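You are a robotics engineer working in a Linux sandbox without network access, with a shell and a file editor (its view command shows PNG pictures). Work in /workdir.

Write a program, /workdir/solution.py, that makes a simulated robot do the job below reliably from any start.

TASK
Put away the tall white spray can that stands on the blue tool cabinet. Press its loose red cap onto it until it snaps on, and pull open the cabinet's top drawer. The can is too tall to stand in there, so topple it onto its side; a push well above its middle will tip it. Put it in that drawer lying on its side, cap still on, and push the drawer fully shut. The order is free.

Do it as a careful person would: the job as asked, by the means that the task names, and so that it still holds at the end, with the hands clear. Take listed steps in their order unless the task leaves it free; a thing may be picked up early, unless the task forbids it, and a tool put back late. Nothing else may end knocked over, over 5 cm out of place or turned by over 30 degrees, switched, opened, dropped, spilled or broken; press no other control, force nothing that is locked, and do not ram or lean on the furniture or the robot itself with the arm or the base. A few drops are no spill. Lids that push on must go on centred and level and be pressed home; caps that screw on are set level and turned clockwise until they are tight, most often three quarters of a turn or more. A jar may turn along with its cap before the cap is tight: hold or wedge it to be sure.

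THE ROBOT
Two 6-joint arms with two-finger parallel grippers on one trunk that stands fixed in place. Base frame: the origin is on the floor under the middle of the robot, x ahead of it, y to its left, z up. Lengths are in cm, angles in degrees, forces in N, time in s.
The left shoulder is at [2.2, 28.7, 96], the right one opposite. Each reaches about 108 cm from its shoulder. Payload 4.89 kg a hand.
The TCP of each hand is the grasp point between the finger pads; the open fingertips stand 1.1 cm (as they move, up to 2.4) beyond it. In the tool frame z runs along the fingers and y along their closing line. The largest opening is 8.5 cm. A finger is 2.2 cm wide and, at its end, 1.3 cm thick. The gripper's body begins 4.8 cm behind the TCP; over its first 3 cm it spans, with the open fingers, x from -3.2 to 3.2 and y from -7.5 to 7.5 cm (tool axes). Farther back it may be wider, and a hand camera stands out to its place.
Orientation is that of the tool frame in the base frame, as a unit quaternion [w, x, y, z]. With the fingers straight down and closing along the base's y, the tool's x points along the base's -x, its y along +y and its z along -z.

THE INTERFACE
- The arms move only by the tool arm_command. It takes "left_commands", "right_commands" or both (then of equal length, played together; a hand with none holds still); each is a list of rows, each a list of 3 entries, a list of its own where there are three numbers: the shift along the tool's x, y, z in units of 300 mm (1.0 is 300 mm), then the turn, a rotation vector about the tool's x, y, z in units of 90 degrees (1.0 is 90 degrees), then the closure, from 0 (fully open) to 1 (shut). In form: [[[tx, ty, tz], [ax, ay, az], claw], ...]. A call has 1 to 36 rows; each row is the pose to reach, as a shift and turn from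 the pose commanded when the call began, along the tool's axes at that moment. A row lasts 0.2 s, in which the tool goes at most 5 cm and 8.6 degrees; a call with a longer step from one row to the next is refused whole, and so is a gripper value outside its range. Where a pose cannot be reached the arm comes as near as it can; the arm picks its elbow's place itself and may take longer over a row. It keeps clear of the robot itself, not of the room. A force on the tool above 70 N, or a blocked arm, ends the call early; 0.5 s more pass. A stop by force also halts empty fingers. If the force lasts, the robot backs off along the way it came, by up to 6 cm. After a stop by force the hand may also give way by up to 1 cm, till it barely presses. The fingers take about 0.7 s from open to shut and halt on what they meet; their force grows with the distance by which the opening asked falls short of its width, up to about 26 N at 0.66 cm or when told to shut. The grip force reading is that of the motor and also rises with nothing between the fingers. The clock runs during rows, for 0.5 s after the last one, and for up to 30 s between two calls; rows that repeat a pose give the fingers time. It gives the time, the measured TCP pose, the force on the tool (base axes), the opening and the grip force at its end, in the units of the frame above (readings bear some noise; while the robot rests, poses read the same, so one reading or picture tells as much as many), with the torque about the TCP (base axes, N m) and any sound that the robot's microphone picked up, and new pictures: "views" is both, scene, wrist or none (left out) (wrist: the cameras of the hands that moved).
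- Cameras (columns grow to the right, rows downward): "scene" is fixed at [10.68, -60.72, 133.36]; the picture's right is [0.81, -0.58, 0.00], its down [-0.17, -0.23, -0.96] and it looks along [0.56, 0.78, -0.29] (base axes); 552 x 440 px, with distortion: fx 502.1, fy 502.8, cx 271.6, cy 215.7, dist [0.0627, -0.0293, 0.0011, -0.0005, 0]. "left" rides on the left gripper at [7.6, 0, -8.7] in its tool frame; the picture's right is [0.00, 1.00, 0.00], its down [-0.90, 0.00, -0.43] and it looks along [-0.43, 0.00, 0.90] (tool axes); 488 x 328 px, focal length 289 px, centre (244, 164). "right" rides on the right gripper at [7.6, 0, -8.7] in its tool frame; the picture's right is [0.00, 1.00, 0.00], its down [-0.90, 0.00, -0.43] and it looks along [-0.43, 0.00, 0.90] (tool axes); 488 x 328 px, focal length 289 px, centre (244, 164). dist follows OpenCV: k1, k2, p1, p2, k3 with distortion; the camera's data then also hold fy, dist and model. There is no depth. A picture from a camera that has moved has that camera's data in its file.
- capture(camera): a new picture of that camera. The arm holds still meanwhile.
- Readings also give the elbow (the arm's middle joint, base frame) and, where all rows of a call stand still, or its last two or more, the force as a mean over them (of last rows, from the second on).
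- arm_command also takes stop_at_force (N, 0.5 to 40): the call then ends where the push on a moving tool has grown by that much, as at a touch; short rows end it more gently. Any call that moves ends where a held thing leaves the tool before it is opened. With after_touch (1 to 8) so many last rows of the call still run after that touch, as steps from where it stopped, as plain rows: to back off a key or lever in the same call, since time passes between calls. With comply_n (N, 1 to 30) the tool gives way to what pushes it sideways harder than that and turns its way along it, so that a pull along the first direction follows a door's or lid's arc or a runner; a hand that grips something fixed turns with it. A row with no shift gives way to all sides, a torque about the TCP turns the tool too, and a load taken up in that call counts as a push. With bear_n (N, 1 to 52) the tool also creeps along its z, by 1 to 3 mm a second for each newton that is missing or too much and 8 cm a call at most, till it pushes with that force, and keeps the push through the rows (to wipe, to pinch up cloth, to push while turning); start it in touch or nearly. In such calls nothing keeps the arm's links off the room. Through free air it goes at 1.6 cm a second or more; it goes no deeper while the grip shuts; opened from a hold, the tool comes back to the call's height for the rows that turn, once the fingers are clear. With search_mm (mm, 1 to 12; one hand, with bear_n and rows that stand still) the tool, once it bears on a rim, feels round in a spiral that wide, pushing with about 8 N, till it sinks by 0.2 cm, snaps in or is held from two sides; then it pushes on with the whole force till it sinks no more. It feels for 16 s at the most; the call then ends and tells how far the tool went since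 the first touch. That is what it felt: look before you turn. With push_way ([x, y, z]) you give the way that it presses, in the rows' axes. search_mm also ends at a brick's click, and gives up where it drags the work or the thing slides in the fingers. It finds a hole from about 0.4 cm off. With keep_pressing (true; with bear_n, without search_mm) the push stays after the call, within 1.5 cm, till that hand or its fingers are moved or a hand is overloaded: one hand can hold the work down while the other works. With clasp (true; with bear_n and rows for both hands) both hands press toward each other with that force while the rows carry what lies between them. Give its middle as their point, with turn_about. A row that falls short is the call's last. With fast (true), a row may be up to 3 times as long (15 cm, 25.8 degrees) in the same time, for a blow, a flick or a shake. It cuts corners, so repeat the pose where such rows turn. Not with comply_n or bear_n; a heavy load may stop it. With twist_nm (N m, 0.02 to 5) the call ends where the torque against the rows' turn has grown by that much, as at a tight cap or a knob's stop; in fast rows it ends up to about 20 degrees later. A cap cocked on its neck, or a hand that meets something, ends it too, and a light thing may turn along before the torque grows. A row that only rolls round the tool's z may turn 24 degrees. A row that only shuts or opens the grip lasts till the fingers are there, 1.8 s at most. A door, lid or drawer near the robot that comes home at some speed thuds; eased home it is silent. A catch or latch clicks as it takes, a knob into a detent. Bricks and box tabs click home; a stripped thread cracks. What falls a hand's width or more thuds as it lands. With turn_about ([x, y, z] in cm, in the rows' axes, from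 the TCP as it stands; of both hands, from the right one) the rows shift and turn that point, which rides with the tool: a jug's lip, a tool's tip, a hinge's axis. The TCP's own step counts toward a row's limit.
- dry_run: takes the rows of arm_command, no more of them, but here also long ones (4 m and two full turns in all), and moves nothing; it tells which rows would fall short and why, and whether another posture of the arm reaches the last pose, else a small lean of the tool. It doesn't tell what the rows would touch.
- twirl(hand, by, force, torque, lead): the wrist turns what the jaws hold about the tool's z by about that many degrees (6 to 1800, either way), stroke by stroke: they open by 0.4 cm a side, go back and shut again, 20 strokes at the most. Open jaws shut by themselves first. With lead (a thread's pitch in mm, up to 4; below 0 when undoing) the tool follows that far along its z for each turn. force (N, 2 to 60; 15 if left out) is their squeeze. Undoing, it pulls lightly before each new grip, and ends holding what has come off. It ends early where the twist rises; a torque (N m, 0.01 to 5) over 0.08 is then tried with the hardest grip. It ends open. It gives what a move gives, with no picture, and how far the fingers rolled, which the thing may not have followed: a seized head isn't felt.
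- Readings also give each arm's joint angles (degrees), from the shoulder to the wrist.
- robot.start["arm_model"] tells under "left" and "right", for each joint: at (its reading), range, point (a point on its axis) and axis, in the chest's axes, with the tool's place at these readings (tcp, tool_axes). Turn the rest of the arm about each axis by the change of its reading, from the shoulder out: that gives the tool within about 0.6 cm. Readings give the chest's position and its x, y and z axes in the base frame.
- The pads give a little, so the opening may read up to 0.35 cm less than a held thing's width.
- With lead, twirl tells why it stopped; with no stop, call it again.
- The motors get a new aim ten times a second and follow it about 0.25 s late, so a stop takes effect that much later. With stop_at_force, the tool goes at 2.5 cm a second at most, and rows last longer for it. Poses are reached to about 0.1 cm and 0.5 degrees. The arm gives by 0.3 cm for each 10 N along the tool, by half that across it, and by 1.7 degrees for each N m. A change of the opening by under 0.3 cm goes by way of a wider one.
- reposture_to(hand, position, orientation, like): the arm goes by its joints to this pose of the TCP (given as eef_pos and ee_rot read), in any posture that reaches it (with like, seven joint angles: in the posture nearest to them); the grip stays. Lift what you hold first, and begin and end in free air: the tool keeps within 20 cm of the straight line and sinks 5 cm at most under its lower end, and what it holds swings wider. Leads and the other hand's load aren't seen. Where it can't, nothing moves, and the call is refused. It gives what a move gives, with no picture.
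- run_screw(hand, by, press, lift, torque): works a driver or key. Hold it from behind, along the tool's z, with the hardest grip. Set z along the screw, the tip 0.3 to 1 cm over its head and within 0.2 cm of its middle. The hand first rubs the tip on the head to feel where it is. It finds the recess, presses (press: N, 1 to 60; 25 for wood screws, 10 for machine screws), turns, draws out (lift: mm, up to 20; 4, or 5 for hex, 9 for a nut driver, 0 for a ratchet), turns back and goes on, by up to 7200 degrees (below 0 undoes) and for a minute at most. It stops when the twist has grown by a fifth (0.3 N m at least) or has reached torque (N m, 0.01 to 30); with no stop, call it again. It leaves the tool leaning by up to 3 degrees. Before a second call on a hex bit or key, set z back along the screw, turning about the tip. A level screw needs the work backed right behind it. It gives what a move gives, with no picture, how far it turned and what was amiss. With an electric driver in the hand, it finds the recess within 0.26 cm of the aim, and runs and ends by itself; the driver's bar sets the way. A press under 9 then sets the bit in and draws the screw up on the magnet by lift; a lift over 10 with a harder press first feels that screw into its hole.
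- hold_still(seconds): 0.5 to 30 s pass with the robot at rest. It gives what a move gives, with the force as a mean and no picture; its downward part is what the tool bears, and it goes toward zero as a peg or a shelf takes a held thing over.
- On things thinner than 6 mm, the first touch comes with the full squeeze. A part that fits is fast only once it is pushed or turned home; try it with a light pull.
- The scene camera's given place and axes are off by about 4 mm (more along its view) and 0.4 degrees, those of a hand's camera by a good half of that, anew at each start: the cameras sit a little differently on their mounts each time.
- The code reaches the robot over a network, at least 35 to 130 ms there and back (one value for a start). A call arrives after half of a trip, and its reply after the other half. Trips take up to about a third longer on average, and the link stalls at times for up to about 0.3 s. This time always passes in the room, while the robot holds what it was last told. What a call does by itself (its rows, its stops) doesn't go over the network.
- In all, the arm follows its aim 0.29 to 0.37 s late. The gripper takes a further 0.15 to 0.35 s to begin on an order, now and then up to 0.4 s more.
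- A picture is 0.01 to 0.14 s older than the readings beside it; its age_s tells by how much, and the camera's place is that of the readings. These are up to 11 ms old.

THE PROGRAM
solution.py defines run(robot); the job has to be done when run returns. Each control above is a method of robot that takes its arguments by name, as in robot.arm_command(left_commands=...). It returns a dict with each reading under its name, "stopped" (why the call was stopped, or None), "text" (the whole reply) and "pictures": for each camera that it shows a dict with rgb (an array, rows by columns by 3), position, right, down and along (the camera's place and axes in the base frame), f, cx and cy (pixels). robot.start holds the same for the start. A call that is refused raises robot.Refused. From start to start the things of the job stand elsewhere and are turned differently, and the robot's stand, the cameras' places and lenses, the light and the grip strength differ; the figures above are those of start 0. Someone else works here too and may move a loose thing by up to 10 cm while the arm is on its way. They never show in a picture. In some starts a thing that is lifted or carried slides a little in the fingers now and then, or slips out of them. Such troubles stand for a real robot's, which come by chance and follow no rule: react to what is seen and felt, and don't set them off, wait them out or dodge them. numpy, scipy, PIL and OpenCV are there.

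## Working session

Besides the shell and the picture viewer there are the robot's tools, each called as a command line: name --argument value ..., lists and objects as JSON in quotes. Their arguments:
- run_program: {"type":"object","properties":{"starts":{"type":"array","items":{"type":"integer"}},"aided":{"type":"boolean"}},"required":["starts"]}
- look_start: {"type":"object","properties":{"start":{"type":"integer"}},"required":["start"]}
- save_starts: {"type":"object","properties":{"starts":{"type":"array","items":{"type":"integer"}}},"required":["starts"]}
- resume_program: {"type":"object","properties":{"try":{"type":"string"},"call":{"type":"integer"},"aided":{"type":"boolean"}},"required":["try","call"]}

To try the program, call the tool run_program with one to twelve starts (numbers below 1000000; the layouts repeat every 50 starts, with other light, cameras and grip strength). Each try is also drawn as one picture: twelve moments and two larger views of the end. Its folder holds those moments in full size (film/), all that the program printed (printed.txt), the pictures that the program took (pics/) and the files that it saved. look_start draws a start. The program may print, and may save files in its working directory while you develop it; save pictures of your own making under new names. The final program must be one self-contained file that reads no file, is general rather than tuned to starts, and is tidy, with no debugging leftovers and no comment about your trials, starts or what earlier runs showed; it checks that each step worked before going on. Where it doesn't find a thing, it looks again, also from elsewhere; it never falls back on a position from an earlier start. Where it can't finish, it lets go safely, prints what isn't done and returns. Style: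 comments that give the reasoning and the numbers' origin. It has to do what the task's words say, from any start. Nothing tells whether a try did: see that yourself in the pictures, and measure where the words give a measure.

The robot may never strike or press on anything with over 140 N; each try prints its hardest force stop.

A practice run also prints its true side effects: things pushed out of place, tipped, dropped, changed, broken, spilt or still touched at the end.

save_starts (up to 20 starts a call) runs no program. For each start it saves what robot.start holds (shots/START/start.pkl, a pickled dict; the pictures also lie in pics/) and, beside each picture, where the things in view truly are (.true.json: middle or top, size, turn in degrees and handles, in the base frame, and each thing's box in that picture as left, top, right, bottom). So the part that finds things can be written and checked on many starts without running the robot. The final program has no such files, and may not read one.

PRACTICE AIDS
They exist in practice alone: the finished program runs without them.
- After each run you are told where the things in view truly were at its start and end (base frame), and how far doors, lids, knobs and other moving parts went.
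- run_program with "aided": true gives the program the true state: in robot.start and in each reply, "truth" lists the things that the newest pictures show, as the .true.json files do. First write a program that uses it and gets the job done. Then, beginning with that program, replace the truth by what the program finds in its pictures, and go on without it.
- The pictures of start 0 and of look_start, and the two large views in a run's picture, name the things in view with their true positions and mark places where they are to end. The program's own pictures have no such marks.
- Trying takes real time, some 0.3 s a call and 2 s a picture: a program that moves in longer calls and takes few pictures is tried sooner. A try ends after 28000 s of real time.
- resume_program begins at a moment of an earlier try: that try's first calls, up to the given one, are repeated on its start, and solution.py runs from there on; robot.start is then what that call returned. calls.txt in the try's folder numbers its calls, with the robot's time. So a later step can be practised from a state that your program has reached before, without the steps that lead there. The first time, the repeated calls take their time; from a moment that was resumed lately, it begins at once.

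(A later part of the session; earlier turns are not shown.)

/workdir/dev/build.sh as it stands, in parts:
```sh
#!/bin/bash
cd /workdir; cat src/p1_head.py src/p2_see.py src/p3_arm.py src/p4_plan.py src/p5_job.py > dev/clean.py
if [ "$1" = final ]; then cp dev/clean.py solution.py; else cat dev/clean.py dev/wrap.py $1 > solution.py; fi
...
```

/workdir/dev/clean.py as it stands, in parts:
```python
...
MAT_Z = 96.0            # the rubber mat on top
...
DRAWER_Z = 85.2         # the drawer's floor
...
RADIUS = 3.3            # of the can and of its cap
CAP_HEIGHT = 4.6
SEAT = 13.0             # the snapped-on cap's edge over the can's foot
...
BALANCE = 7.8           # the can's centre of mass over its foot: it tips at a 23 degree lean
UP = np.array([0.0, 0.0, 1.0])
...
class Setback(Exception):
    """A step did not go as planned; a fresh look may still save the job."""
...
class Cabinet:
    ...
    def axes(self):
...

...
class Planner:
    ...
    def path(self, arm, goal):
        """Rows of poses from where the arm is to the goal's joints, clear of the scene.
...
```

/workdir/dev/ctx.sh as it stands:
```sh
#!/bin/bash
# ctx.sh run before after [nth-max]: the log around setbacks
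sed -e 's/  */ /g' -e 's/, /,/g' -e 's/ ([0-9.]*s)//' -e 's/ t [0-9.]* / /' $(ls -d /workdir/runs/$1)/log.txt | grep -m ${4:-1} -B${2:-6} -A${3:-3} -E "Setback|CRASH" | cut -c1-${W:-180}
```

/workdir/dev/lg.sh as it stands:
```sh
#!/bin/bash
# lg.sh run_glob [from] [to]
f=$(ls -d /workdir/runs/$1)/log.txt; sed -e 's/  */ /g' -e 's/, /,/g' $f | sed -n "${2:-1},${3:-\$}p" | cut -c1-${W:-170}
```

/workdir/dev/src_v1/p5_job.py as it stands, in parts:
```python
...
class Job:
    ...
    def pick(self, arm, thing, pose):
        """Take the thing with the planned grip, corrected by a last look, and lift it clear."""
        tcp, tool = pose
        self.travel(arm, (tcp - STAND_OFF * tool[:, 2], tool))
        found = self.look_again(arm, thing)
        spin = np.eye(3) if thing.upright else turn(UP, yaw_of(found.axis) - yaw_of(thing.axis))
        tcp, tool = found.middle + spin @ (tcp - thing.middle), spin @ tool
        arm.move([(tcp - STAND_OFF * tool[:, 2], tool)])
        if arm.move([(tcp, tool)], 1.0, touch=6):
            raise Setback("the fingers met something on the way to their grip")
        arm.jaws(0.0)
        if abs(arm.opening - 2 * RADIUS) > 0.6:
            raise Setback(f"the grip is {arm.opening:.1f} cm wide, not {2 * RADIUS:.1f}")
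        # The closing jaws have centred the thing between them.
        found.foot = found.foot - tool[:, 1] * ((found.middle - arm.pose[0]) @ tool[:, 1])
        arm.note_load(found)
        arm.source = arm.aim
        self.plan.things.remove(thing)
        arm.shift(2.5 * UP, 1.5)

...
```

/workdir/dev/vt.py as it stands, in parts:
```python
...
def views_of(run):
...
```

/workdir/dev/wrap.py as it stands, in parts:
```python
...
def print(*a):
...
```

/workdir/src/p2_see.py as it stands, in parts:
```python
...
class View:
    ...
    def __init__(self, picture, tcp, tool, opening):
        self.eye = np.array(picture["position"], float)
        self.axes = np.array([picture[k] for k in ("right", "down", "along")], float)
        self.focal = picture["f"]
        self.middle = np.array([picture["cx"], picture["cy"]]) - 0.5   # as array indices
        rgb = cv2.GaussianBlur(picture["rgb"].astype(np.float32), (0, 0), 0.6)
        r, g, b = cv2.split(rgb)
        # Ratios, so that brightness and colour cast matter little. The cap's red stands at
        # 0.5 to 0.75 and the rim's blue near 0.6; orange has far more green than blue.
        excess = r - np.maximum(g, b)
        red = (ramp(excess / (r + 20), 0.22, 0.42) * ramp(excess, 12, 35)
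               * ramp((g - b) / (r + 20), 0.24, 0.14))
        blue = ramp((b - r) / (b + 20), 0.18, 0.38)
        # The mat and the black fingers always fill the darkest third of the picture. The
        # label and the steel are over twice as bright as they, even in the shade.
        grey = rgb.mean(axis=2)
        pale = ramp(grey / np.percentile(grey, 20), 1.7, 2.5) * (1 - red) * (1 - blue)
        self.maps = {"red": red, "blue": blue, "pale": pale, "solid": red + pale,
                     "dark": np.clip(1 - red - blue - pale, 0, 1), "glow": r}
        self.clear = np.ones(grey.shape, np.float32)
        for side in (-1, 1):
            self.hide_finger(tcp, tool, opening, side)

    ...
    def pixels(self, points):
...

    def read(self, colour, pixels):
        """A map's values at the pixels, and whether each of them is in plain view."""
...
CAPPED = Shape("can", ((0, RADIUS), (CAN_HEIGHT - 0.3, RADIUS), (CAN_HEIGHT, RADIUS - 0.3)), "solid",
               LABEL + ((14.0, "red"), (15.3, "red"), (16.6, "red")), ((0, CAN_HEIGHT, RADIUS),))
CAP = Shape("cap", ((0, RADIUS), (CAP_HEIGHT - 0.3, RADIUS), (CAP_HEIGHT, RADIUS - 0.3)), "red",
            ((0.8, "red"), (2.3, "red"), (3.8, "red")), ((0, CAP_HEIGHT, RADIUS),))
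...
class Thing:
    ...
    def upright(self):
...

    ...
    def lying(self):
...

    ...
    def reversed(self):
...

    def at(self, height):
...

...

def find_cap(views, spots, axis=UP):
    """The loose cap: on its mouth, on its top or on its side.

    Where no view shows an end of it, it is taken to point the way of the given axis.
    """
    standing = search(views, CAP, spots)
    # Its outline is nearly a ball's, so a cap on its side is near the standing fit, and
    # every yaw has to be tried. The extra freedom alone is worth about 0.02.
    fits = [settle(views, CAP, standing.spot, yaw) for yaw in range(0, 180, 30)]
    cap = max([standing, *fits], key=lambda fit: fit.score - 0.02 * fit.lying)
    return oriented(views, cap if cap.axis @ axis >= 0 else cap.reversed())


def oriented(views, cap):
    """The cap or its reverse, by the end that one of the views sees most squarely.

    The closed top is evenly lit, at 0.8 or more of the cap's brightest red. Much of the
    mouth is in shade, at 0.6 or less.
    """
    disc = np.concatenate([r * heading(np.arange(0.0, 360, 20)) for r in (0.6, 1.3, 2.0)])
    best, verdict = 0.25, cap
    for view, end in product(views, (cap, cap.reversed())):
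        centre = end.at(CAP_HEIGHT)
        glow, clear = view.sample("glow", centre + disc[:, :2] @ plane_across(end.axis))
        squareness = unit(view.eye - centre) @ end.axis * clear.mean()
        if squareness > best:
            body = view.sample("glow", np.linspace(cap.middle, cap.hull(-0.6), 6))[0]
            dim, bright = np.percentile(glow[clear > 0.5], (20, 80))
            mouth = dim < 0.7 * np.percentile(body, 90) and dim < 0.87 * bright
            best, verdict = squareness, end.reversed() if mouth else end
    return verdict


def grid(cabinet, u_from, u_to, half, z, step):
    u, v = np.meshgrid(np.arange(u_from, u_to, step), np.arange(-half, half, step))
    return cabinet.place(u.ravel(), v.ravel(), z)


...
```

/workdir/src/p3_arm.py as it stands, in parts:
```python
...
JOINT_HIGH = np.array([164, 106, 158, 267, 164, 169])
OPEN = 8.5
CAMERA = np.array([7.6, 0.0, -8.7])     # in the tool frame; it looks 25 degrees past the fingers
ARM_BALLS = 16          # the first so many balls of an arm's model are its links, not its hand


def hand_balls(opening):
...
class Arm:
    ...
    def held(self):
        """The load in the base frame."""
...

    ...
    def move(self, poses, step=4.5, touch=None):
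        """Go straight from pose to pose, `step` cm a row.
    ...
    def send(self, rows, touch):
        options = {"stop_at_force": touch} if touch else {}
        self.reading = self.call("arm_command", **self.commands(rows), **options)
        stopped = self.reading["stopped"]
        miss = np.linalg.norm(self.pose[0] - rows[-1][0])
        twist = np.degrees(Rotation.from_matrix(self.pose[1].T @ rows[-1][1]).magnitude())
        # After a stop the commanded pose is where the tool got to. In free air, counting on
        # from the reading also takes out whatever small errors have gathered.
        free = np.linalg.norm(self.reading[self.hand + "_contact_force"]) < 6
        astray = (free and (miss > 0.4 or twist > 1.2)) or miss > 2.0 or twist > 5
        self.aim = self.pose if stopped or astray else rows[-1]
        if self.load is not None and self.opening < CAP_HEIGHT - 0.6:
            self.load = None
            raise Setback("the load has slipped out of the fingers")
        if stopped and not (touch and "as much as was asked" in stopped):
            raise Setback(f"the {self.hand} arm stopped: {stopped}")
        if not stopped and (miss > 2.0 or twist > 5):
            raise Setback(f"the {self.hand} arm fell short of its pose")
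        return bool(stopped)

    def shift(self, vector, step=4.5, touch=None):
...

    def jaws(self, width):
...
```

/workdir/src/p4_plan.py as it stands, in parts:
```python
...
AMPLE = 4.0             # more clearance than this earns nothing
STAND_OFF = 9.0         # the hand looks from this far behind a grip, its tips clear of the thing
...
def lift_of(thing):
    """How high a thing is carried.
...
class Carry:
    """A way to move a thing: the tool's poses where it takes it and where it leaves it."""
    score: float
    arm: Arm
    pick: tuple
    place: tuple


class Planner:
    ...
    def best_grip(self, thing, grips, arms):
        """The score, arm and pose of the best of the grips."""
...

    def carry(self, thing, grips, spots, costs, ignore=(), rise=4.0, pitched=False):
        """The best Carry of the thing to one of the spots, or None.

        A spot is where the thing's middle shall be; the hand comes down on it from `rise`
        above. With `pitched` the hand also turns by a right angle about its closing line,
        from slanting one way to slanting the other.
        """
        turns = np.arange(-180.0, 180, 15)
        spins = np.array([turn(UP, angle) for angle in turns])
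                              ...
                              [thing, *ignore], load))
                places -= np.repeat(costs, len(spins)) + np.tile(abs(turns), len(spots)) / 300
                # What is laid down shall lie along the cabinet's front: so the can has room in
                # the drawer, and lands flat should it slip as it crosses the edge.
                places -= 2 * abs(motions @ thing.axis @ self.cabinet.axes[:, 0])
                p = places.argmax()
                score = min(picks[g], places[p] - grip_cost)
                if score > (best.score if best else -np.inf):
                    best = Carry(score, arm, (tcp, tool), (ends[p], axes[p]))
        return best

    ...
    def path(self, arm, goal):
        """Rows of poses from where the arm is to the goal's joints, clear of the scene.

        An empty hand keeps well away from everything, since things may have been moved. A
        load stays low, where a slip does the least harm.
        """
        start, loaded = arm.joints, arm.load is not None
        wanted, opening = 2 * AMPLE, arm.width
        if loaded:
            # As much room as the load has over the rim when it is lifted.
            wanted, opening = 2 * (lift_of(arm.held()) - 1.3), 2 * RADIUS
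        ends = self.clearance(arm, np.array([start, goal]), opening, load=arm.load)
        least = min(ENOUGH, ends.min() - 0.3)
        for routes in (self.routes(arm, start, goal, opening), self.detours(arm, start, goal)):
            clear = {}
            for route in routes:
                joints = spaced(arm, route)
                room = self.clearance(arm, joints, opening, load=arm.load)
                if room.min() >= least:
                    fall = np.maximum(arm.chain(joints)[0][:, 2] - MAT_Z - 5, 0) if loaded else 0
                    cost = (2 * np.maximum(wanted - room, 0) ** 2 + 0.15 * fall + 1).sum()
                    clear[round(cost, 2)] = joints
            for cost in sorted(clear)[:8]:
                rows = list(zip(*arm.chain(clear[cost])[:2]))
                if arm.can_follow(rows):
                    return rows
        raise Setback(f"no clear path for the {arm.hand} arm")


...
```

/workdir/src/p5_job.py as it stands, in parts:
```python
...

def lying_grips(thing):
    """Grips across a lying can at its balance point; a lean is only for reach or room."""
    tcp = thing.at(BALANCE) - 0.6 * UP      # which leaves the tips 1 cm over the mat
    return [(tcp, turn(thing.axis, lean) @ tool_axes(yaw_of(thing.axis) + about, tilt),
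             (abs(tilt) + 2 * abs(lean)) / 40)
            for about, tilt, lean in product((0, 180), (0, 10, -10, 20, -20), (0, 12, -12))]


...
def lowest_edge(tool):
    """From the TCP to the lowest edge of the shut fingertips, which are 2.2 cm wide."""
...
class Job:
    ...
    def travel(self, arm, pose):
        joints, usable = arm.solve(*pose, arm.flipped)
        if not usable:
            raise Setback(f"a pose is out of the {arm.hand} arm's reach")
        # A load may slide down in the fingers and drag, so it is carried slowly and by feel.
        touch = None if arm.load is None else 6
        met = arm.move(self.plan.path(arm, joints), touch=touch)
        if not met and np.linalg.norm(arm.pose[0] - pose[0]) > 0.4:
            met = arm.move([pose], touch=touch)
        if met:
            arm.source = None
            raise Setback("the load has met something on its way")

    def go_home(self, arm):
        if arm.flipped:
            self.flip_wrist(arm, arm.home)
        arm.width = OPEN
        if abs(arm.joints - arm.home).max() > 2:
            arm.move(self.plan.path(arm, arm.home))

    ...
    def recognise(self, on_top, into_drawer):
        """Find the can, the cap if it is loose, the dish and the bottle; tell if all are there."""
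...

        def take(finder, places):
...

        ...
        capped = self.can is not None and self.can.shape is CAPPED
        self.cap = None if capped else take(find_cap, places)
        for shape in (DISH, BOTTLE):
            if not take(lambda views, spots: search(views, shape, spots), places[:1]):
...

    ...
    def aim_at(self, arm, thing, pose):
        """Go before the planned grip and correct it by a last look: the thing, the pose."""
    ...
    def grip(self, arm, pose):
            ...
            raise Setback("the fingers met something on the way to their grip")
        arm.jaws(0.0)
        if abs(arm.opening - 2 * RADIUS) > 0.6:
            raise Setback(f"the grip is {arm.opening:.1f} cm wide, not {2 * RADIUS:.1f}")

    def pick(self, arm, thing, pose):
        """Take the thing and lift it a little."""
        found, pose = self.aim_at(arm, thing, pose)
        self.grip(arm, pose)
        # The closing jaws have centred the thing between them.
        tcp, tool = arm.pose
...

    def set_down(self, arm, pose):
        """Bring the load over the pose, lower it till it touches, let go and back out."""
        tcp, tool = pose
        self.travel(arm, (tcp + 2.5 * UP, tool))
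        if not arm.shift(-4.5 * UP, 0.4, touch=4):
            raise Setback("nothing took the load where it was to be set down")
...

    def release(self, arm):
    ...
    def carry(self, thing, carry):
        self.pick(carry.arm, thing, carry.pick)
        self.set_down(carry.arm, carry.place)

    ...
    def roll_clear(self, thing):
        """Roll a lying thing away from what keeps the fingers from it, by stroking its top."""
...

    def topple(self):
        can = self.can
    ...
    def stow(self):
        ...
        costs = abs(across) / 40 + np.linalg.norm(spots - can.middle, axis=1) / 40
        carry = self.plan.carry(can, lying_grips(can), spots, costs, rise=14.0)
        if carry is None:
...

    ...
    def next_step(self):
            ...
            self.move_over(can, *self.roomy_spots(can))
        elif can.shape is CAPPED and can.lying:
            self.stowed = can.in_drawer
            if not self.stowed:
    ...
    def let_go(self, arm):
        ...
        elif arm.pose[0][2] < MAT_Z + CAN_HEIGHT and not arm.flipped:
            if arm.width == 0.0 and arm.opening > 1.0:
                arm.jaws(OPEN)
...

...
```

run_program --starts '[0,13,14,15,16,17,18,19,20,22,24,28]' --aided true

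```text
start 0: the program ran to its end; ended at 234 s after 111 calls; force stops 0; side effects: none; picture: runs/026_start0/film.png
truly, at the start (base frame, cm): penetrating oil can middle [83.2, 3.4, 104.1], turned 61.0 degrees; top tool cabinet drawer middle [71.5, -3.0, 87.2], slid to 0.0 (shut 0.0, open 37.5); lid middle [75.4, 22.5, 117.5], turned -78.0 degrees; motor oil bottle middle [75.4, 22.5, 107.1], turned -78.0 degrees; lid middle [65.0, -6.5, 98.3], turned 90.0 degrees
truly, at the end (base frame, cm): penetrating oil can middle [72.3, -3.2, 88.5], turned -180.0 degrees; top tool cabinet drawer middle [71.5, -3.0, 87.2], slid to -0.0 (shut 0.0, open 37.5); lid middle [75.4, 22.5, 117.5], turned -78.0 degrees
truly, parts that move: top tool cabinet drawer slides from 0 (shut) to 375 (open) mm: 0 at the start, 0 to 259 on the way, -0 at the end; second tool cabinet drawer slides from 0 (shut) to 375 (open) mm: 0 at the start, 0 to 0 on the way, 0 at the end; third tool cabinet drawer slides from 0 (shut) to 375 (open) mm: 0 at the start, 0 to 0 on the way, 0 at the end; fourth tool cabinet drawer slides from 0 (shut) to 375 (open) mm: 0 at the start, 0 to 0 on the way, 0 at the end

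start 13: the program ran to its end; ended at 298 s after 144 calls; force stops 0; side effects: none; picture: runs/026_start13/film.png
truly, at the start (base frame, cm): penetrating oil can middle [74.7, 8.9, 104.1], turned 92.0 degrees; top tool cabinet drawer middle [61.5, 2.0, 87.2], slid to 0.0 (shut 0.0, open 37.5); lid middle [55.0, -9.6, 98.3], turned 90.0 degrees; lid middle [65.4, 19.4, 117.5], turned -78.0 degrees; motor oil bottle middle [65.4, 19.4, 107.1], turned -78.0 degrees; steel parts dish middle [65.4, -21.6, 98.1], turned -90.0 degrees
truly, at the end (base frame, cm): top tool cabinet drawer middle [61.5, 2.0, 87.2], slid to -0.0 (shut 0.0, open 37.5); lid middle [65.4, 19.4, 117.5], turned -78.0 degrees; motor oil bottle middle [65.4, 19.4, 107.1], turned -78.0 degrees
truly, parts that move: top tool cabinet drawer slides from 0 (shut) to 375 (open) mm: 0 at the start, 0 to 258.2 on the way, -0 at the end; second tool cabinet drawer slides from 0 (shut) to 375 (open) mm: 0 at the start, 0 to 0 on the way, 0 at the end; third tool cabinet drawer slides from 0 (shut) to 375 (open) mm: 0 at the start, 0 to 0 on the way, 0 at the end; fourth tool cabinet drawer slides from 0 (shut) to 375 (open) mm: 0 at the start, 0 to 0 on the way, 0 at the end
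Setback: the load has met something on its way
Setback: the load has slipped out of the fingers

start 14: the program ran to its end; ended at 248 s after 114 calls; force stops 0; side effects: none; picture: runs/026_start14/film.png
truly, at the start (base frame, cm): penetrating oil can middle [84.9, 11.2, 104.1], turned -98.0 degrees; top tool cabinet drawer middle [66.5, 2.0, 87.2], slid to 0.0 (shut 0.0, open 37.5); lid middle [74.4, 23.0, 117.5], turned -78.0 degrees; motor oil bottle middle [74.4, 23.0, 107.1], turned -78.0 degrees; lid middle [64.0, -6.0, 98.3], turned 90.0 degrees; steel parts dish middle [74.4, -18.0, 98.1], turned -90.0 degrees
truly, at the end (base frame, cm): top tool cabinet drawer middle [66.5, 2.0, 87.2], slid to -0.0 (shut 0.0, open 37.5); lid middle [74.4, 23.0, 117.5], turned -78.0 degrees
truly, parts that move: top tool cabinet drawer slides from 0 (shut) to 375 (open) mm: 0 at the start, 0 to 258.4 on the way, -0 at the end; second tool cabinet drawer slides from 0 (shut) to 375 (open) mm: 0 at the start, 0 to 0 on the way, 0 at the end; third tool cabinet drawer slides from 0 (shut) to 375 (open) mm: 0 at the start, 0 to 0 on the way, 0 at the end; fourth tool cabinet drawer slides from 0 (shut) to 375 (open) mm: 0 at the start, 0 to 0 on the way, 0 at the end

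start 15: the program ran to its end; ended at 201 s after 92 calls; force stops 0; side effects: none; picture: runs/026_start15/film.png
truly, at the start (base frame, cm): penetrating oil can middle [63.2, 11.6, 104.1], turned -157.0 degrees; top tool cabinet drawer middle [61.5, 2.0, 87.2], slid to 0.0 (shut 0.0, open 37.5); lid middle [66.3, -6.0, 98.3], turned 90.0 degrees; lid middle [76.7, 23.0, 117.5], turned -78.0 degrees
truly, at the end (base frame, cm): penetrating oil can middle [62.4, 2.4, 88.5], turned 178.0 degrees; top tool cabinet drawer middle [61.5, 2.0, 87.2], slid to -0.0 (shut 0.0, open 37.5); lid middle [76.7, 23.0, 117.5], turned -78.0 degrees
truly, parts that move: top tool cabinet drawer slides from 0 (shut) to 375 (open) mm: 0 at the start, 0 to 259.1 on the way, -0 at the end; second tool cabinet drawer slides from 0 (shut) to 375 (open) mm: 0 at the start, 0 to 0 on the way, 0 at the end

start 16: the program ran to its end; ended at 302 s after 160 calls; force stops 0; side effects: none; picture: runs/026_start16/film.png
truly, at the start (base frame, cm): penetrating oil can middle [61.0, 5.9, 104.1], turned -72.0 degrees; top tool cabinet drawer middle [66.5, 2.0, 87.2], slid to 0.0 (shut 0.0, open 37.5)
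truly, at the end (base frame, cm): penetrating oil can middle [61.0, 5.9, 104.1], turned -72.0 degrees; top tool cabinet drawer middle [40.7, 2.0, 87.2], slid to 25.87 (shut 0.0, open 37.5)
truly, parts that move: top tool cabinet drawer slides from 0 (shut) to 375 (open) mm: 0 at the start, 0 to 258.7 on the way, 258.7 at the end; second tool cabinet drawer slides from 0 (shut) to 375 (open) mm: 0 at the start, 0 to 0 on the way, 0 at the end; third tool cabinet drawer slides from 0 (shut) to 375 (open) mm: 0 at the start, 0 to 0 on the way, 0 at the end; fourth tool cabinet drawer slides from 0 (shut) to 375 (open) mm: 0 at the start, 0 to 0 on the way, 0 at the end
Setback: the load has slipped out of the fingers
Setback: a thing is not as it was seen
Setback: a thing is not as it was seen
Setback: a thing is not as it was seen
Setback: a thing is not as it was seen
Setback: a thing is not as it was seen
Setback: a thing is not as it was seen
Setback: a thing is not as it was seen
Setback: a thing is not as it was seen
Setback: a thing is not as it was seen
Not done: snapping the cap on, laying the can in the drawer, shutting the drawer.

start 17: the program ran to its end; ended at 195 s after 93 calls; force stops 0; side effects: none; picture: runs/026_start17/film.png
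truly, at the start (base frame, cm): penetrating oil can middle [70.0, -17.7, 104.1], turned -77.0 degrees; top tool cabinet drawer middle [66.5, 2.0, 87.2], slid to 0.0 (shut 0.0, open 37.5); lid middle [75.4, -6.0, 98.3], turned 90.0 degrees
truly, at the end (base frame, cm): top tool cabinet drawer middle [66.5, 2.0, 87.2], slid to -0.0 (shut 0.0, open 37.5)
truly, parts that move: top tool cabinet drawer slides from 0 (shut) to 375 (open) mm: 0 at the start, 0 to 258.1 on the way, -0 at the end; second tool cabinet drawer slides from 0 (shut) to 375 (open) mm: 0 at the start, 0 to 0 on the way, 0 at the end; third tool cabinet drawer slides from 0 (shut) to 375 (open) mm: 0 at the start, 0 to 0 on the way, 0 at the end; fourth tool cabinet drawer slides from 0 (shut) to 375 (open) mm: 0 at the start, 0 to 0 on the way, 0 at the end

start 18: the program ran to its end; ended at 194 s after 92 calls; force stops 0; side effects: none; picture: runs/026_start18/film.png
truly, at the start (base frame, cm): penetrating oil can middle [53.0, 17.1, 104.1], turned 5.0 degrees; top tool cabinet drawer middle [61.5, 7.0, 87.2], slid to 0.0 (shut 0.0, open 37.5); lid middle [65.4, 25.0, 117.5], turned -78.0 degrees; motor oil bottle middle [65.4, 25.0, 107.1], turned -78.0 degrees; lid middle [55.0, -4.0, 98.3], turned 90.0 degrees; steel parts dish middle [65.4, -16.0, 98.1], turned -90.0 degrees
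truly, at the end (base frame, cm): top tool cabinet drawer middle [61.5, 7.0, 87.2], slid to -0.0 (shut 0.0, open 37.5); lid middle [65.4, 25.0, 117.5], turned -78.0 degrees; motor oil bottle middle [65.4, 25.0, 107.1], turned -78.0 degrees
truly, parts that move: top tool cabinet drawer slides from 0 (shut) to 375 (open) mm: 0 at the start, 0 to 258.6 on the way, -0 at the end; second tool cabinet drawer slides from 0 (shut) to 375 (open) mm: 0 at the start, 0 to 0 on the way, 0 at the end; third tool cabinet drawer slides from 0 (shut) to 375 (open) mm: 0 at the start, 0 to 0 on the way, 0 at the end; fourth tool cabinet drawer slides from 0 (shut) to 375 (open) mm: 0 at the start, 0 to 0 on the way, 0 at the end

start 19: the program ran to its end; ended at 205 s after 94 calls; force stops 0; side effects: none; picture: runs/026_start19/film.png
truly, at the start (base frame, cm): penetrating oil can middle [67.2, 23.0, 104.1], turned 13.0 degrees; top tool cabinet drawer middle [66.5, 2.0, 87.2], slid to 0.0 (shut 0.0, open 37.5); lid middle [70.0, -6.0, 98.3], turned 90.0 degrees
truly, at the end (base frame, cm): penetrating oil can middle [67.7, 2.9, 88.5], turned 3.0 degrees; top tool cabinet drawer middle [66.5, 2.0, 87.2], slid to -0.0 (shut 0.0, open 37.5)
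truly, parts that move: top tool cabinet drawer slides from 0 (shut) to 375 (open) mm: 0 at the start, 0 to 260 on the way, -0 at the end; second tool cabinet drawer slides from 0 (shut) to 375 (open) mm: 0 at the start, 0 to 0 on the way, 0 at the end; third tool cabinet drawer slides from 0 (shut) to 375 (open) mm: 0 at the start, 0 to 0 on the way, 0 at the end; fourth tool cabinet drawer slides from 0 (shut) to 375 (open) mm: 0 at the start, 0 to 0 on the way, 0 at the end

start 20: the program ran to its end; ended at 207 s after 94 calls; force stops 0; side effects: none; picture: runs/026_start20/film.png
truly, at the start (base frame, cm): penetrating oil can middle [70.0, -12.6, 104.1], turned -107.0 degrees; top tool cabinet drawer middle [61.5, 7.0, 87.2], slid to 0.0 (shut 0.0, open 37.5)
truly, at the end (base frame, cm): penetrating oil can middle [62.8, 6.5, 88.5], turned 175.0 degrees; top tool cabinet drawer middle [61.5, 7.0, 87.2], slid to -0.0 (shut 0.0, open 37.5)
truly, parts that move: top tool cabinet drawer slides from 0 (shut) to 375 (open) mm: 0 at the start, 0 to 258.6 on the way, -0 at the end; second tool cabinet drawer slides from 0 (shut) to 375 (open) mm: 0 at the start, 0 to 0 on the way, 0 at the end; third tool cabinet drawer slides from 0 (shut) to 375 (open) mm: 0 at the start, 0 to 0 on the way, 0 at the end

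start 22: the program ran to its end; ended at 200 s after 95 calls; force stops 0; side effects: none; picture: runs/026_start22/film.png
truly, at the start (base frame, cm): penetrating oil can middle [72.8, 14.1, 104.1], turned 153.0 degrees; top tool cabinet drawer middle [71.5, 7.0, 87.2], slid to 0.0 (shut 0.0, open 37.5); lid middle [83.8, 28.0, 117.5], turned -78.0 degrees; motor oil bottle middle [83.8, 28.0, 107.1], turned -78.0 degrees; lid middle [73.4, -1.0, 98.3], turned 90.0 degrees
truly, at the end (base frame, cm): penetrating oil can middle [72.8, 8.0, 88.5], turned -179.0 degrees; top tool cabinet drawer middle [71.5, 7.0, 87.2], slid to -0.0 (shut 0.0, open 37.5)
truly, parts that move: top tool cabinet drawer slides from 0 (shut) to 375 (open) mm: 0 at the start, 0 to 259.1 on the way, -0 at the end; second tool cabinet drawer slides from 0 (shut) to 375 (open) mm: 0 at the start, 0 to 0 on the way, 0 at the end; third tool cabinet drawer slides from 0 (shut) to 375 (open) mm: 0 at the start, 0 to 0 on the way, 0 at the end; fourth tool cabinet drawer slides from 0 (shut) to 375 (open) mm: 0 at the start, 0 to 0 on the way, 0 at the end
Setback: the load has slipped out of the fingers
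Setback: the right arm stopped: stopped in row 3 (right hand): the held thing left the tool; the commanded pose is now the measured one

start 24: the program ran to its end; ended at 275 s after 127 calls; force stops 0; side effects: none; picture: runs/026_start24/film.png
truly, at the start (base frame, cm): penetrating oil can middle [87.9, 3.8, 104.1], turned -140.0 degrees; top tool cabinet drawer middle [71.5, 7.0, 87.2], slid to 0.0 (shut 0.0, open 37.5); lid middle [75.4, 24.4, 117.5], turned -78.0 degrees; motor oil bottle middle [75.4, 24.4, 107.1], turned -78.0 degrees; lid middle [65.0, -4.6, 98.3], turned 90.0 degrees
truly, at the end (base frame, cm): penetrating oil can middle [73.9, 7.0, 88.5], turned -1.0 degrees; top tool cabinet drawer middle [71.5, 7.0, 87.2], slid to -0.0 (shut 0.0, open 37.5); lid middle [75.4, 24.4, 117.5], turned -78.0 degrees
truly, parts that move: top tool cabinet drawer slides from 0 (shut) to 375 (open) mm: 0 at the start, 0 to 258.1 on the way, -0 at the end; second tool cabinet drawer slides from 0 (shut) to 375 (open) mm: 0 at the start, 0 to 0 on the way, 0 at the end; third tool cabinet drawer slides from 0 (shut) to 375 (open) mm: 0 at the start, 0 to 0 on the way, 0 at the end; fourth tool cabinet drawer slides from 0 (shut) to 375 (open) mm: 0 at the start, 0 to 0 on the way, 0 at the end
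Setback: the load has met something on its way
Setback: the load has slipped out of the fingers

start 28: the program ran to its end; ended at 240 s after 111 calls; force stops 0; side effects: none; picture: runs/026_start28/film.png
truly, at the start (base frame, cm): penetrating oil can middle [85.6, 0.1, 104.1], turned 143.0 degrees; top tool cabinet drawer middle [61.5, 2.0, 87.2], slid to 0.0 (shut 0.0, open 37.5)
truly, at the end (base frame, cm): penetrating oil can middle [63.1, 2.3, 88.5], turned 172.0 degrees; top tool cabinet drawer middle [61.5, 2.0, 87.2], slid to -0.0 (shut 0.0, open 37.5)
truly, parts that move: top tool cabinet drawer slides from 0 (shut) to 375 (open) mm: 0 at the start, 0 to 258.6 on the way, -0 at the end; second tool cabinet drawer slides from 0 (shut) to 375 (open) mm: 0 at the start, 0 to 0 on the way, 0 at the end; third tool cabinet drawer slides from 0 (shut) to 375 (open) mm: 0 at the start, 0 to 0 on the way, 0 at the end; fourth tool cabinet drawer slides from 0 (shut) to 375 (open) mm: 0 at the start, 0 to 0 on the way, 0 at the end
```

```bash
cd /workdir; dev/ctx.sh 026_start16 4 12 2; echo; dev/ctx.sh 026_start13 5 6 2; echo; dev/ctx.sh 026_start24 4 5 2; echo; dev/ctx.sh 026_start22 3 3 2
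```

```text
34 r1 [77.5,-5.8,99.0] w6.6 
35 r2 [77.5,-5.8,101.6] w6.6 lid[77.6,-5.8,100.9]t0
 path 9 rows,top 121.7 
37 r9 [70.7,1.2,111.4] w0.0 TOUCH 6 ['heard: thud','stopped in row 4 (right hand): the held thing left the tool; the commanded pose is now the measured one'] lid[66.5,-10.9,98.3]t1
>>> Setback: the load has slipped out of the fingers
38 r3 [69.4,1.2,116.2] w0.0 
40 r13 [38.0,-30.0,137.0] 
41 capture right v6 
42 capture left v7 
 recognise True BARE[61.2,6.2,104.1]s0.85 CAP[66.7,-10.8,98.3]s0.87 DISH[87.8,-17.9,98.1]s0.70 BOTTLE[88.4,23.5,107.3]s0.80 
 carry 3.3 right pick [ 66.7 -10.8 99. ] z[ 0.25 0.07 -0.97] place [ 61.2 6.2 112. ] z[ 0.25 0.07 -0.97] 
44 r11 [64.4,-11.6,107.8] 
45 capture right v8 
 find_again CAP[66.7,-10.8,98.3]s0.87 -> None 
>>> Setback: a thing is not as it was seen
46 r3 [63.2,-11.9,112.5] 
48 r10 [38.0,-30.0,136.9] 
49 capture right v9 
50 capture left v10 
 recognise True BARE[61.1,6.2,104.1]s0.78 CAP[66.6,-10.8,98.3]ax[-0.0,-0.0,-1.0]s0.91 DISH[87.8,-17.9,98.1]s0.71 BOTTLE[88.4,23.6,107.3]s0.72 
 carry 2.8 right pick [ 66.2 -10.9 98.8] z[ 0.55 0.15 -0.82] place [ 68.4 -11.4 99.6] z[-0. 0.82 -0.57] 
52 r11 [61.2,-12.2,106.2] 
53 capture right v11 
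 find_again CAP[66.6,-10.8,98.3]ax[-0.0,-0.0,-1.0]s0.91 -> CAP[66.6,-10.8,98.3]ax[-0.0,-0.0,-1.0]s0.99 
54 r2 [61.2,-12.2,106.2] 
55 r10 [66.3,-11.0,98.8] 6 
56 r1 [66.3,-10.9,98.8] w6.5 

107 r9 [80.9,2.7,98.7] 6 
108 r1 [80.9,2.7,98.8] w6.5 can[80.9,2.9,99.3]t90 lid[81.9,-4.3,99.3]t90
109 r4 [80.9,2.7,103.7] w6.5 can[80.8,2.9,104.2]t90 lid[81.8,-4.2,104.2]t90
 path 23 rows,top 127.2 
111 r23 [78.3,0.7,111.9] w6.6 TOUCH 6 ['heard: thud'] can[73.2,0.1,99.3]t90 lid[73.6,-7.1,99.3]t90
>>> Setback: the load has met something on its way
112 r36 [78.4,1.0,98.6] w0.0 TOUCH 4 can[51.8,-0.8,99.3]t90 lid[52.1,-8.0,99.3]t90
>>> Setback: the load has slipped out of the fingers
114 r16 [38.0,-30.4,136.6] 
115 capture right v21 
116 capture left v22 
 recognise True CAPPED[51.8,-1.9,99.3]ax[0.05,-1.0,0.0]s0.79 DISH[65.3,-21.9,98.1]s0.78 BOTTLE[65.1,19.4,107.3]s0.84 
 carry 1.8 left pick [51.8 -0.9 98.7] z[ 0. 0. -1.] place [36.2 2.8 87.9] z[ 0. 0. -1.] 
118 l16 [51.8,-1.1,107.5] 

59 l1 [88.6,3.7,111.3] w6.5 
60 l2 [88.8,3.7,113.7] w6.5 can[88.5,3.7,106.5]t0 lid[88.5,3.7,113.7]t0
 path 5 rows,top 114.3 
62 l5 [82.5,3.2,114.0] w6.5 TOUCH 6 can[83.4,3.0,104.1]t1 lid[83.4,2.9,111.3]t1
>>> Setback: the load has met something on its way
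63 l36 [82.6,3.1,114.0] w6.5 TOUCH 4 
64 l1 [82.6,3.0,114.0] 
65 l4 [78.8,3.8,122.1] 
67 l13 [38.0,29.7,137.2] 
68 capture right v11 
--
102 r1 [76.5,8.4,98.8] w6.5 
103 r4 [76.4,8.5,103.7] w6.5 can[76.4,8.5,104.2]t90 lid[82.4,12.5,104.2]t90
 path 19 rows,top 118.8 
105 r19 [47.4,6.9,94.1] F[-1.4,-0.1,17.4] w1.8 TOUCH 6 ['heard: thud'] can[47.5,7.0,88.5]t90 lid[47.6,14.2,88.5]t90
>>> Setback: the load has slipped out of the fingers
106 r1 [47.5,6.9,94.3] 
107 r3 [47.4,6.0,98.1] 
109 r14 [38.3,-30.0,137.1] 
110 capture right v20 
111 capture left v21 

72 r4 [70.4,6.9,103.7] w6.6 can[70.3,6.5,104.2]t90 lid[68.3,-0.4,104.2]t90
 path 10 rows,top 104.1 
74 r10 [46.8,8.3,94.2] F[-0.8,-0.4,20.3] w0.0 TOUCH 6 ['heard: pop'] can[47.0,8.0,88.5]t90 lid[47.4,0.7,88.5]t90
>>> Setback: the load has slipped out of the fingers
75 r3 [46.6,8.1,95.4] w0.0 TOUCH ['stopped in row 3 (right hand): the held thing left the tool; the commanded pose is now the measured one'] can[46.3,8.0,88.5]t90 lid[45.6,0.2,88.5
>>> Setback: the right arm stopped: stopped in row 3 (right hand): the held thing left the tool; the commanded pose is now the measured one
77 r15 [38.0,-30.1,137.1] 
78 capture right v14 
79 capture left v15 
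```

```bash
cd /workdir; dev/lg.sh 026_start16 | grep -A42 "^56 r1" | sed 's/DISH.*//' | grep -v "^[0-9]* r1[0-9] \[38"; python3 - <<'E'
import sys; sys.path.insert(0,'/workdir/dev')
from vt import *
V=views_of('026_start16'); print(len(V))
E
```

```text
56 r1 [66.3,-10.9,98.8] w6.5 
57 r2 [66.3,-10.9,101.2] w6.5 lid[66.5,-10.9,100.7]t180
 path 20 rows,top 111.1 
59 r20 [68.4,-11.5,102.2] w6.5 6 lid[68.4,-8.7,100.7]t103
60 r12 [68.4,-11.4,101.0] w6.5 TOUCH 4 lid[68.4,-8.7,99.6]t101
61 r1 [68.4,-11.4,101.0] lid[68.2,-10.1,99.3]t90
62 r4 [68.4,-18.9,106.3] 
>>> The cap is turned a quarter towards upright.
64 r18 [37.9,-30.1,136.9] 
65 capture right v12 
66 capture left v13 
 recognise True BARE[61.2,6.2,104.1]s0.84 CAP[68.2,-10.0,99.3]ax[0.09,1.0,0.0]s0.88 
 carry 1.0 right pick [68.2 -9.6 99.8] z[-0.05 -0.57 -0.82] place [ 68.5 -11.4 98.6] z[-0.14 0.81 -0.57] 
68 r23 [68.7,-4.4,107.2] 
69 capture right v14 
 find_again CAP[68.2,-10.0,99.3]ax[0.09,1.0,0.0]s0.88 -> None 
>>> Setback: a thing is not as it was seen
70 r3 [68.7,-2.7,109.9] 
73 capture right v15 
74 capture left v16 
 recognise True BARE[61.2,6.2,104.1]s0.76 CAP[68.2,-10.1,99.3]ax[-0.09,-1.0,-0.0]s0.83 
 carry 1.6 right pick [ 68.2 -10.6 99.7] z[ 0.07 0.7 -0.71] place [ 68. -10.8 98.7] z[ 0.66 -0.25 -0.71] 
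76 r18 [67.6,-17.0,106.1] 
77 capture right v17 
 find_again CAP[68.2,-10.1,99.3]ax[-0.09,-1.0,-0.0]s0.83 -> None 
>>> Setback: a thing is not as it was seen
78 r3 [67.2,-20.4,109.6] 
81 capture right v18 
82 capture left v19 
 recognise True BARE[61.1,6.2,104.1]s0.78 CAP[68.3,-10.0,99.3]ax[0.01,1.0,0.0]s0.91 
 carry 1.1 right pick [68.3 -9.7 99.8] z[-0. -0.57 -0.82] place [ 68.5 -11.4 98.6] z[-0.21 0.79 -0.57] 
84 r22 [68.3,-4.8,107.2] 
85 capture right v20 
 find_again CAP[68.3,-10.0,99.3]ax[0.01,1.0,0.0]s0.91 -> None 
>>> Setback: a thing is not as it was seen
86 r3 [68.3,-1.7,111.2] 
89 capture right v21 
90 capture left v22 
 recognise True BARE[61.2,6.2,104.1]s0.76 CAP[68.2,-10.1,99.3]ax[-0.07,-1.0,-0.0]s0.83 
 carry 1.6 right pick [ 68.2 -10.5 99.7] z[ 0.05 0.71 -0.71] place [ 68.4 -16.5 98.7] z[-0.05 -0.71 -0.71] 
42
```

```bash
cd /workdir; cat > /tmp/a.py <<'E'
import sys; sys.path.insert(0,'/workdir/dev')
from vt import *
V=views_of('026_start16')
ims=[]
for i,c in ((6,(66.5,-10.9,98.3)),(7,(66.5,-10.9,98.3)),(8,(66.5,-10.9,98.3)),(11,(66.5,-10.9,98.3)),(12,0),(13,0),(14,0),(17,0)):
    c=np.array(c or (68.2,-10.1,99.3)); v=V[i]; p=v.pixels(c); r=v.focal*6/np.linalg.norm(c-v.eye)
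    M=np.array([[150/r,0,150-p[0]*150/r],[0,150/r,150-p[1]*150/r]]); ims.append(cv2.warpAffine(np.ascontiguousarray(v.rgb[...,::-1]),M,(300,300),flags=cv2.INTER_CUBIC))
cv2.imwrite('dev/m1.png',np.vstack([np.hstack(ims[:4]),np.hstack(ims[4:])]))
E
python3 /tmp/a.py
```

```text
(no output)
```

View /workdir/dev/m1.png

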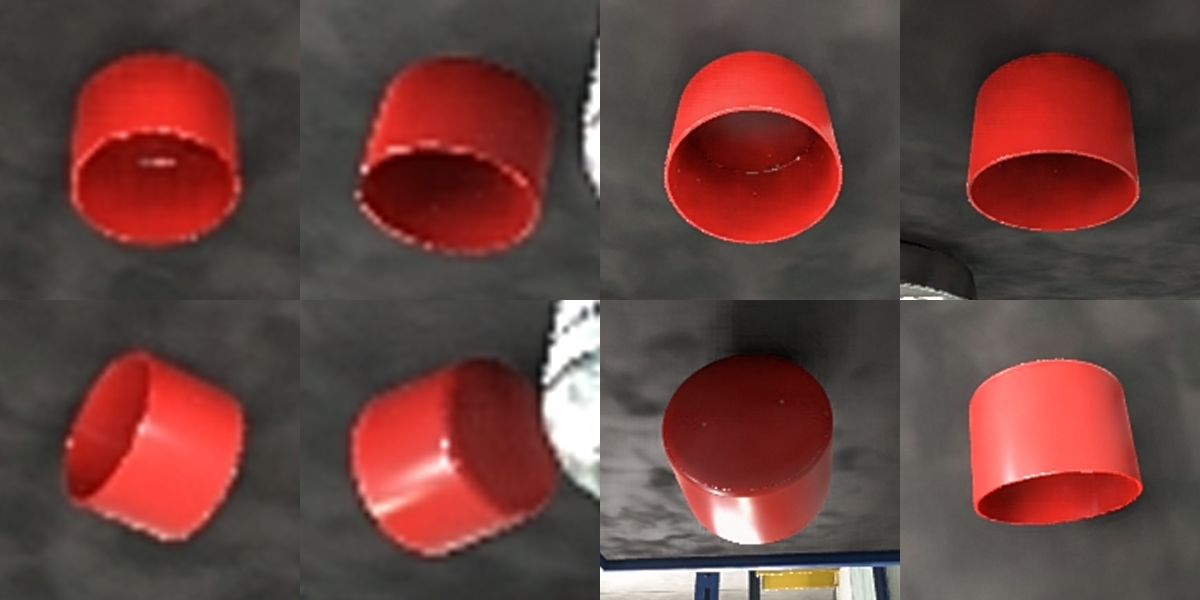

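```bash
cd /workdir; python3 - <<'E'
def rep(a,b):
    global s
    assert s.count(a)==1,(a,s.count(a)); s=s.replace(a,b)
def cut(a,b):
    global s
    i=s.index(a); j=s.index(b,i); s=s[:i]+s[j:]
p='src/p2_see.py'; s=open(p).read()
cut("def oriented(views, cap):","def grid(")
rep('''def find_cap(views, spots, axis=UP):
    """The loose cap: on its mouth, on its top or on its side.

    Where no view shows an end of it, it is taken to point the way of the given axis.
    """''','''def find_cap(views, spots, axis):
    """The loose cap, standing or lying.

    Its mouth and its top look too much alike, so it is taken to point the way of the axis.
    """''')
rep("return oriented(views, cap if cap.axis @ axis >= 0 else cap.reversed())","return cap if cap.axis @ axis >= 0 else cap.reversed()")
rep('''0, 1), "glow": r}''','''0, 1)}''')
open(p,'w').write(s)

p='src/p3_arm.py'; s=open(p).read()
rep('''OPEN = 8.5
''','''OPEN = 8.5
# 0.7 cm under the things' width gives the full squeeze. Fingers told to shut altogether
# would wedge a can that has slipped against its support, and that pops its cap off.
GRIP = 2 * RADIUS - 0.7
''')
rep("self.opening < CAP_HEIGHT - 0.6:","self.opening < GRIP + 0.2:")
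open(p,'w').write(s)

p='src/p4_plan.py'; s=open(p).read()
rep('''        wanted, opening = 2 * AMPLE, arm.width
        if loaded:
            # As much room as the load has over the rim when it is lifted.
            wanted, opening = 2 * (lift_of(arm.held()) - 1.3), 2 * RADIUS
''','''        wanted, opening = (2.5, 2 * RADIUS) if loaded else (2 * AMPLE, arm.width)
''')
rep('''    pick: tuple
    place: tuple
''','''    pick: tuple
    place: tuple
    rise: float         # from this high over the place the hand comes straight down
''')
rep("ignore=(), rise=4.0, pitched","ignore=(), rise=3.0, pitched")
rep("(ends[p], axes[p]))","(ends[p], axes[p]), rise)")
open(p,'w').write(s)

p='src/p5_job.py'; s=open(p).read()
rep('''        if met:
            arm.source = None
''','''        if met:
            arm.source = None
            arm.jaws(GRIP)      # the stop has halted the fingers, which may be empty by now
''')
rep('''def lying_grips(thing):
    """Grips across a lying can at its balance point; a lean is only for reach or room."""
    tcp = thing.at(BALANCE) - 0.6 * UP ''','''def lying_grips(thing, height):
    """Grips across a lying can at a height over its foot; a lean is only for reach or room."""
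    tcp = thing.at(height) - 0.6 * UP ''')
rep("lying_grips(can), spots, costs, rise=14.0)","lying_grips(can, BALANCE), spots, costs,\n                                rise=MAT_Z - DRAWER_Z + lift_of(can))")
rep('''        self.cap = None if capped else take(find_cap, places)
''','''        # The cap keeps the way up that the hand felt or gave it; a dropped one counts as upright.
        axis = next((old.axis for old in self.plan.things if old.shape is CAP), UP)
        self.cap = None if capped else take(lambda views, spots: find_cap(views, spots, axis), places)
''')
rep('''        arm.jaws(0.0)
        if abs(arm.opening - 2 * RADIUS) > 0.6:''','''        arm.jaws(GRIP)
        if abs(arm.opening - 2 * RADIUS) > 0.4:''')
rep('''    def pick(self, arm, thing, pose):
        """Take the thing and lift it a little."""
        found, pose = self.aim_at(arm, thing, pose)
        self.grip(arm, pose)
''','''    def feel_top(self, arm, cap, tool):
        """Tell whether the shut fingertips meet a top in the middle of the standing cap."""
        tcp = cap.at(CAP_HEIGHT) - lowest_edge(tool)
        arm.jaws(0.0)
        arm.move([(tcp + 1.5 * UP, tool)], 2.0)
        closed = arm.move([(tcp - 1.5 * UP, tool)], 0.3, touch=3)
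        arm.move([(tcp + 3 * UP, tool)], 2.0)
        return closed

    def pick(self, arm, thing, pose):
        """Take the thing and lift it a little."""
        found, pose = self.aim_at(arm, thing, pose)
        if thing.shape is CAP and thing.upright and not self.feel_top(arm, found, pose[1]):
            self.plan.things[self.plan.things.index(thing)] = found.reversed()
            raise Setback("the cap stands upside down")
        self.grip(arm, pose)
''')
rep('''    def set_down(self, arm, pose):''','''    def set_down(self, arm, pose, rise=3.0):''')
rep('''        self.travel(arm, (tcp + 2.5 * UP, tool))
        if not arm.shift(-4.5 * UP, 0.4, touch=4):''','''        self.travel(arm, (tcp + rise * UP, tool))
        if not (arm.move([(tcp + 2 * UP, tool)], 1.0, touch=4) or arm.shift(-4 * UP, 0.3, touch=4)):''')
rep("self.set_down(carry.arm, carry.place)","self.set_down(carry.arm, carry.place, carry.rise)")
rep('''        arm.width = OPEN
        arm.move([(tcp - STAND_OFF * tool[:, 2], tool)] * 2)
''','''        arm.move([(tcp - STAND_OFF * tool[:, 2], tool)])
        if arm.width != OPEN:
            arm.jaws(OPEN)
''')
rep('''    def topple(self):''','''    def pull_cap_off(self):
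        """Draw a loose cap off the lying can, to put it on afresh."""
        _, arm, pose = self.plan.best_grip(self.can, lying_grips(self.can, SEAT + CAP_HEIGHT / 2), self.arms)
        if arm is None:
            self.roll_clear(self.can)
            return
        can, pose = self.aim_at(arm, self.can, pose)
        self.grip(arm, pose)
        arm.shift(0.3 * UP + 7 * can.axis, 1.0, touch=6)
        self.release(arm)
        self.plan.things.append(Thing(CAP, can.at(SEAT + 7), can.axis))
        # Should the next look still find it on, the can has come along: the cap holds.
        self.sounds.append("snap")

    def topple(self):''')
rep('''        elif can.shape is CAPPED and can.lying:
''','''        elif can.shape is CAPPED and can.lying and not self.snapped:
            self.pull_cap_off()
        elif can.shape is CAPPED and can.lying:
''')
rep("if arm.width == 0.0 and arm.opening > 1.0:","if arm.width == GRIP:")
open(p,'w').write(s)
E
dev/build.sh
cat > dev/ds.py <<'E'
"""dataset of home-view pairs with truth"""
import sys; sys.path.insert(0,'/workdir/dev')
from vt import *
import os
def load(pattern):
    out=[]
    for d in sorted(glob.glob('/workdir/runs/'+pattern)):
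        if not os.path.exists(d+'/views.pkl'): continue
        P=pickle.load(open(d+'/views.pkl','rb'))
        if not P or not P[0][0].get('truth'): continue
        out.append((d.split('/')[-1],P))
    return out
def truth_of(Ps):
    T={}
    for p in Ps:
        for t in p[0].get('truth') or []:
            if 'can' in t['name']: T['can']=t
            elif t['name']=='lid' and t['size'][0]==6.6: T['cap']=t
            elif 'dish' in t['name']: T['dish']=t
            elif 'bottle' in t['name']: T['bottle']=t
    return T
def pairs(P):
    return [i for i in range(len(P)-1) if P[i][1][2]>134 and P[i+1][1][2]>134 and P[i][1][1]<-10 and P[i+1][1][1]>10]
E
cat > /tmp/a.py <<'E'
import sys; sys.path.insert(0,'/workdir/dev')
from ds import *
D=load('026*'); print([(n[4:],len(pairs(P))) for n,P in D]); print(truth_of(D[0][1][:2]))
E
python3 /tmp/a.py
```

```text
[('start0', 5), ('start13', 6), ('start14', 5), ('start15', 4), ('start16', 14), ('start17', 4), ('start18', 4), ('start19', 4), ('start20', 4), ('start22', 5), ('start24', 7), ('start28', 5)]
{'can': {'name': 'penetrating oil can', 'centre': [83.2, 3.4, 104.1], 'size': [6.6, 6.6, 16.2], 'yaw': 61.0, 'tilt': 0, 'foot_top_z': [96.0, 112.1]}, 'bottle': {'name': 'motor oil bottle', 'centre': [75.4, 22.5, 107.1], 'size': [11.7, 5.8, 22.3], 'yaw': -78.0, 'tilt': 0, 'foot_top_z': [96.0, 118.3]}, 'cap': {'name': 'lid', 'centre': [65.0, -6.5, 98.3], 'size': [6.6, 6.6, 4.6], 'yaw': 90.0, 'tilt': 0, 'foot_top_z': [96.0, 100.5]}}
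```

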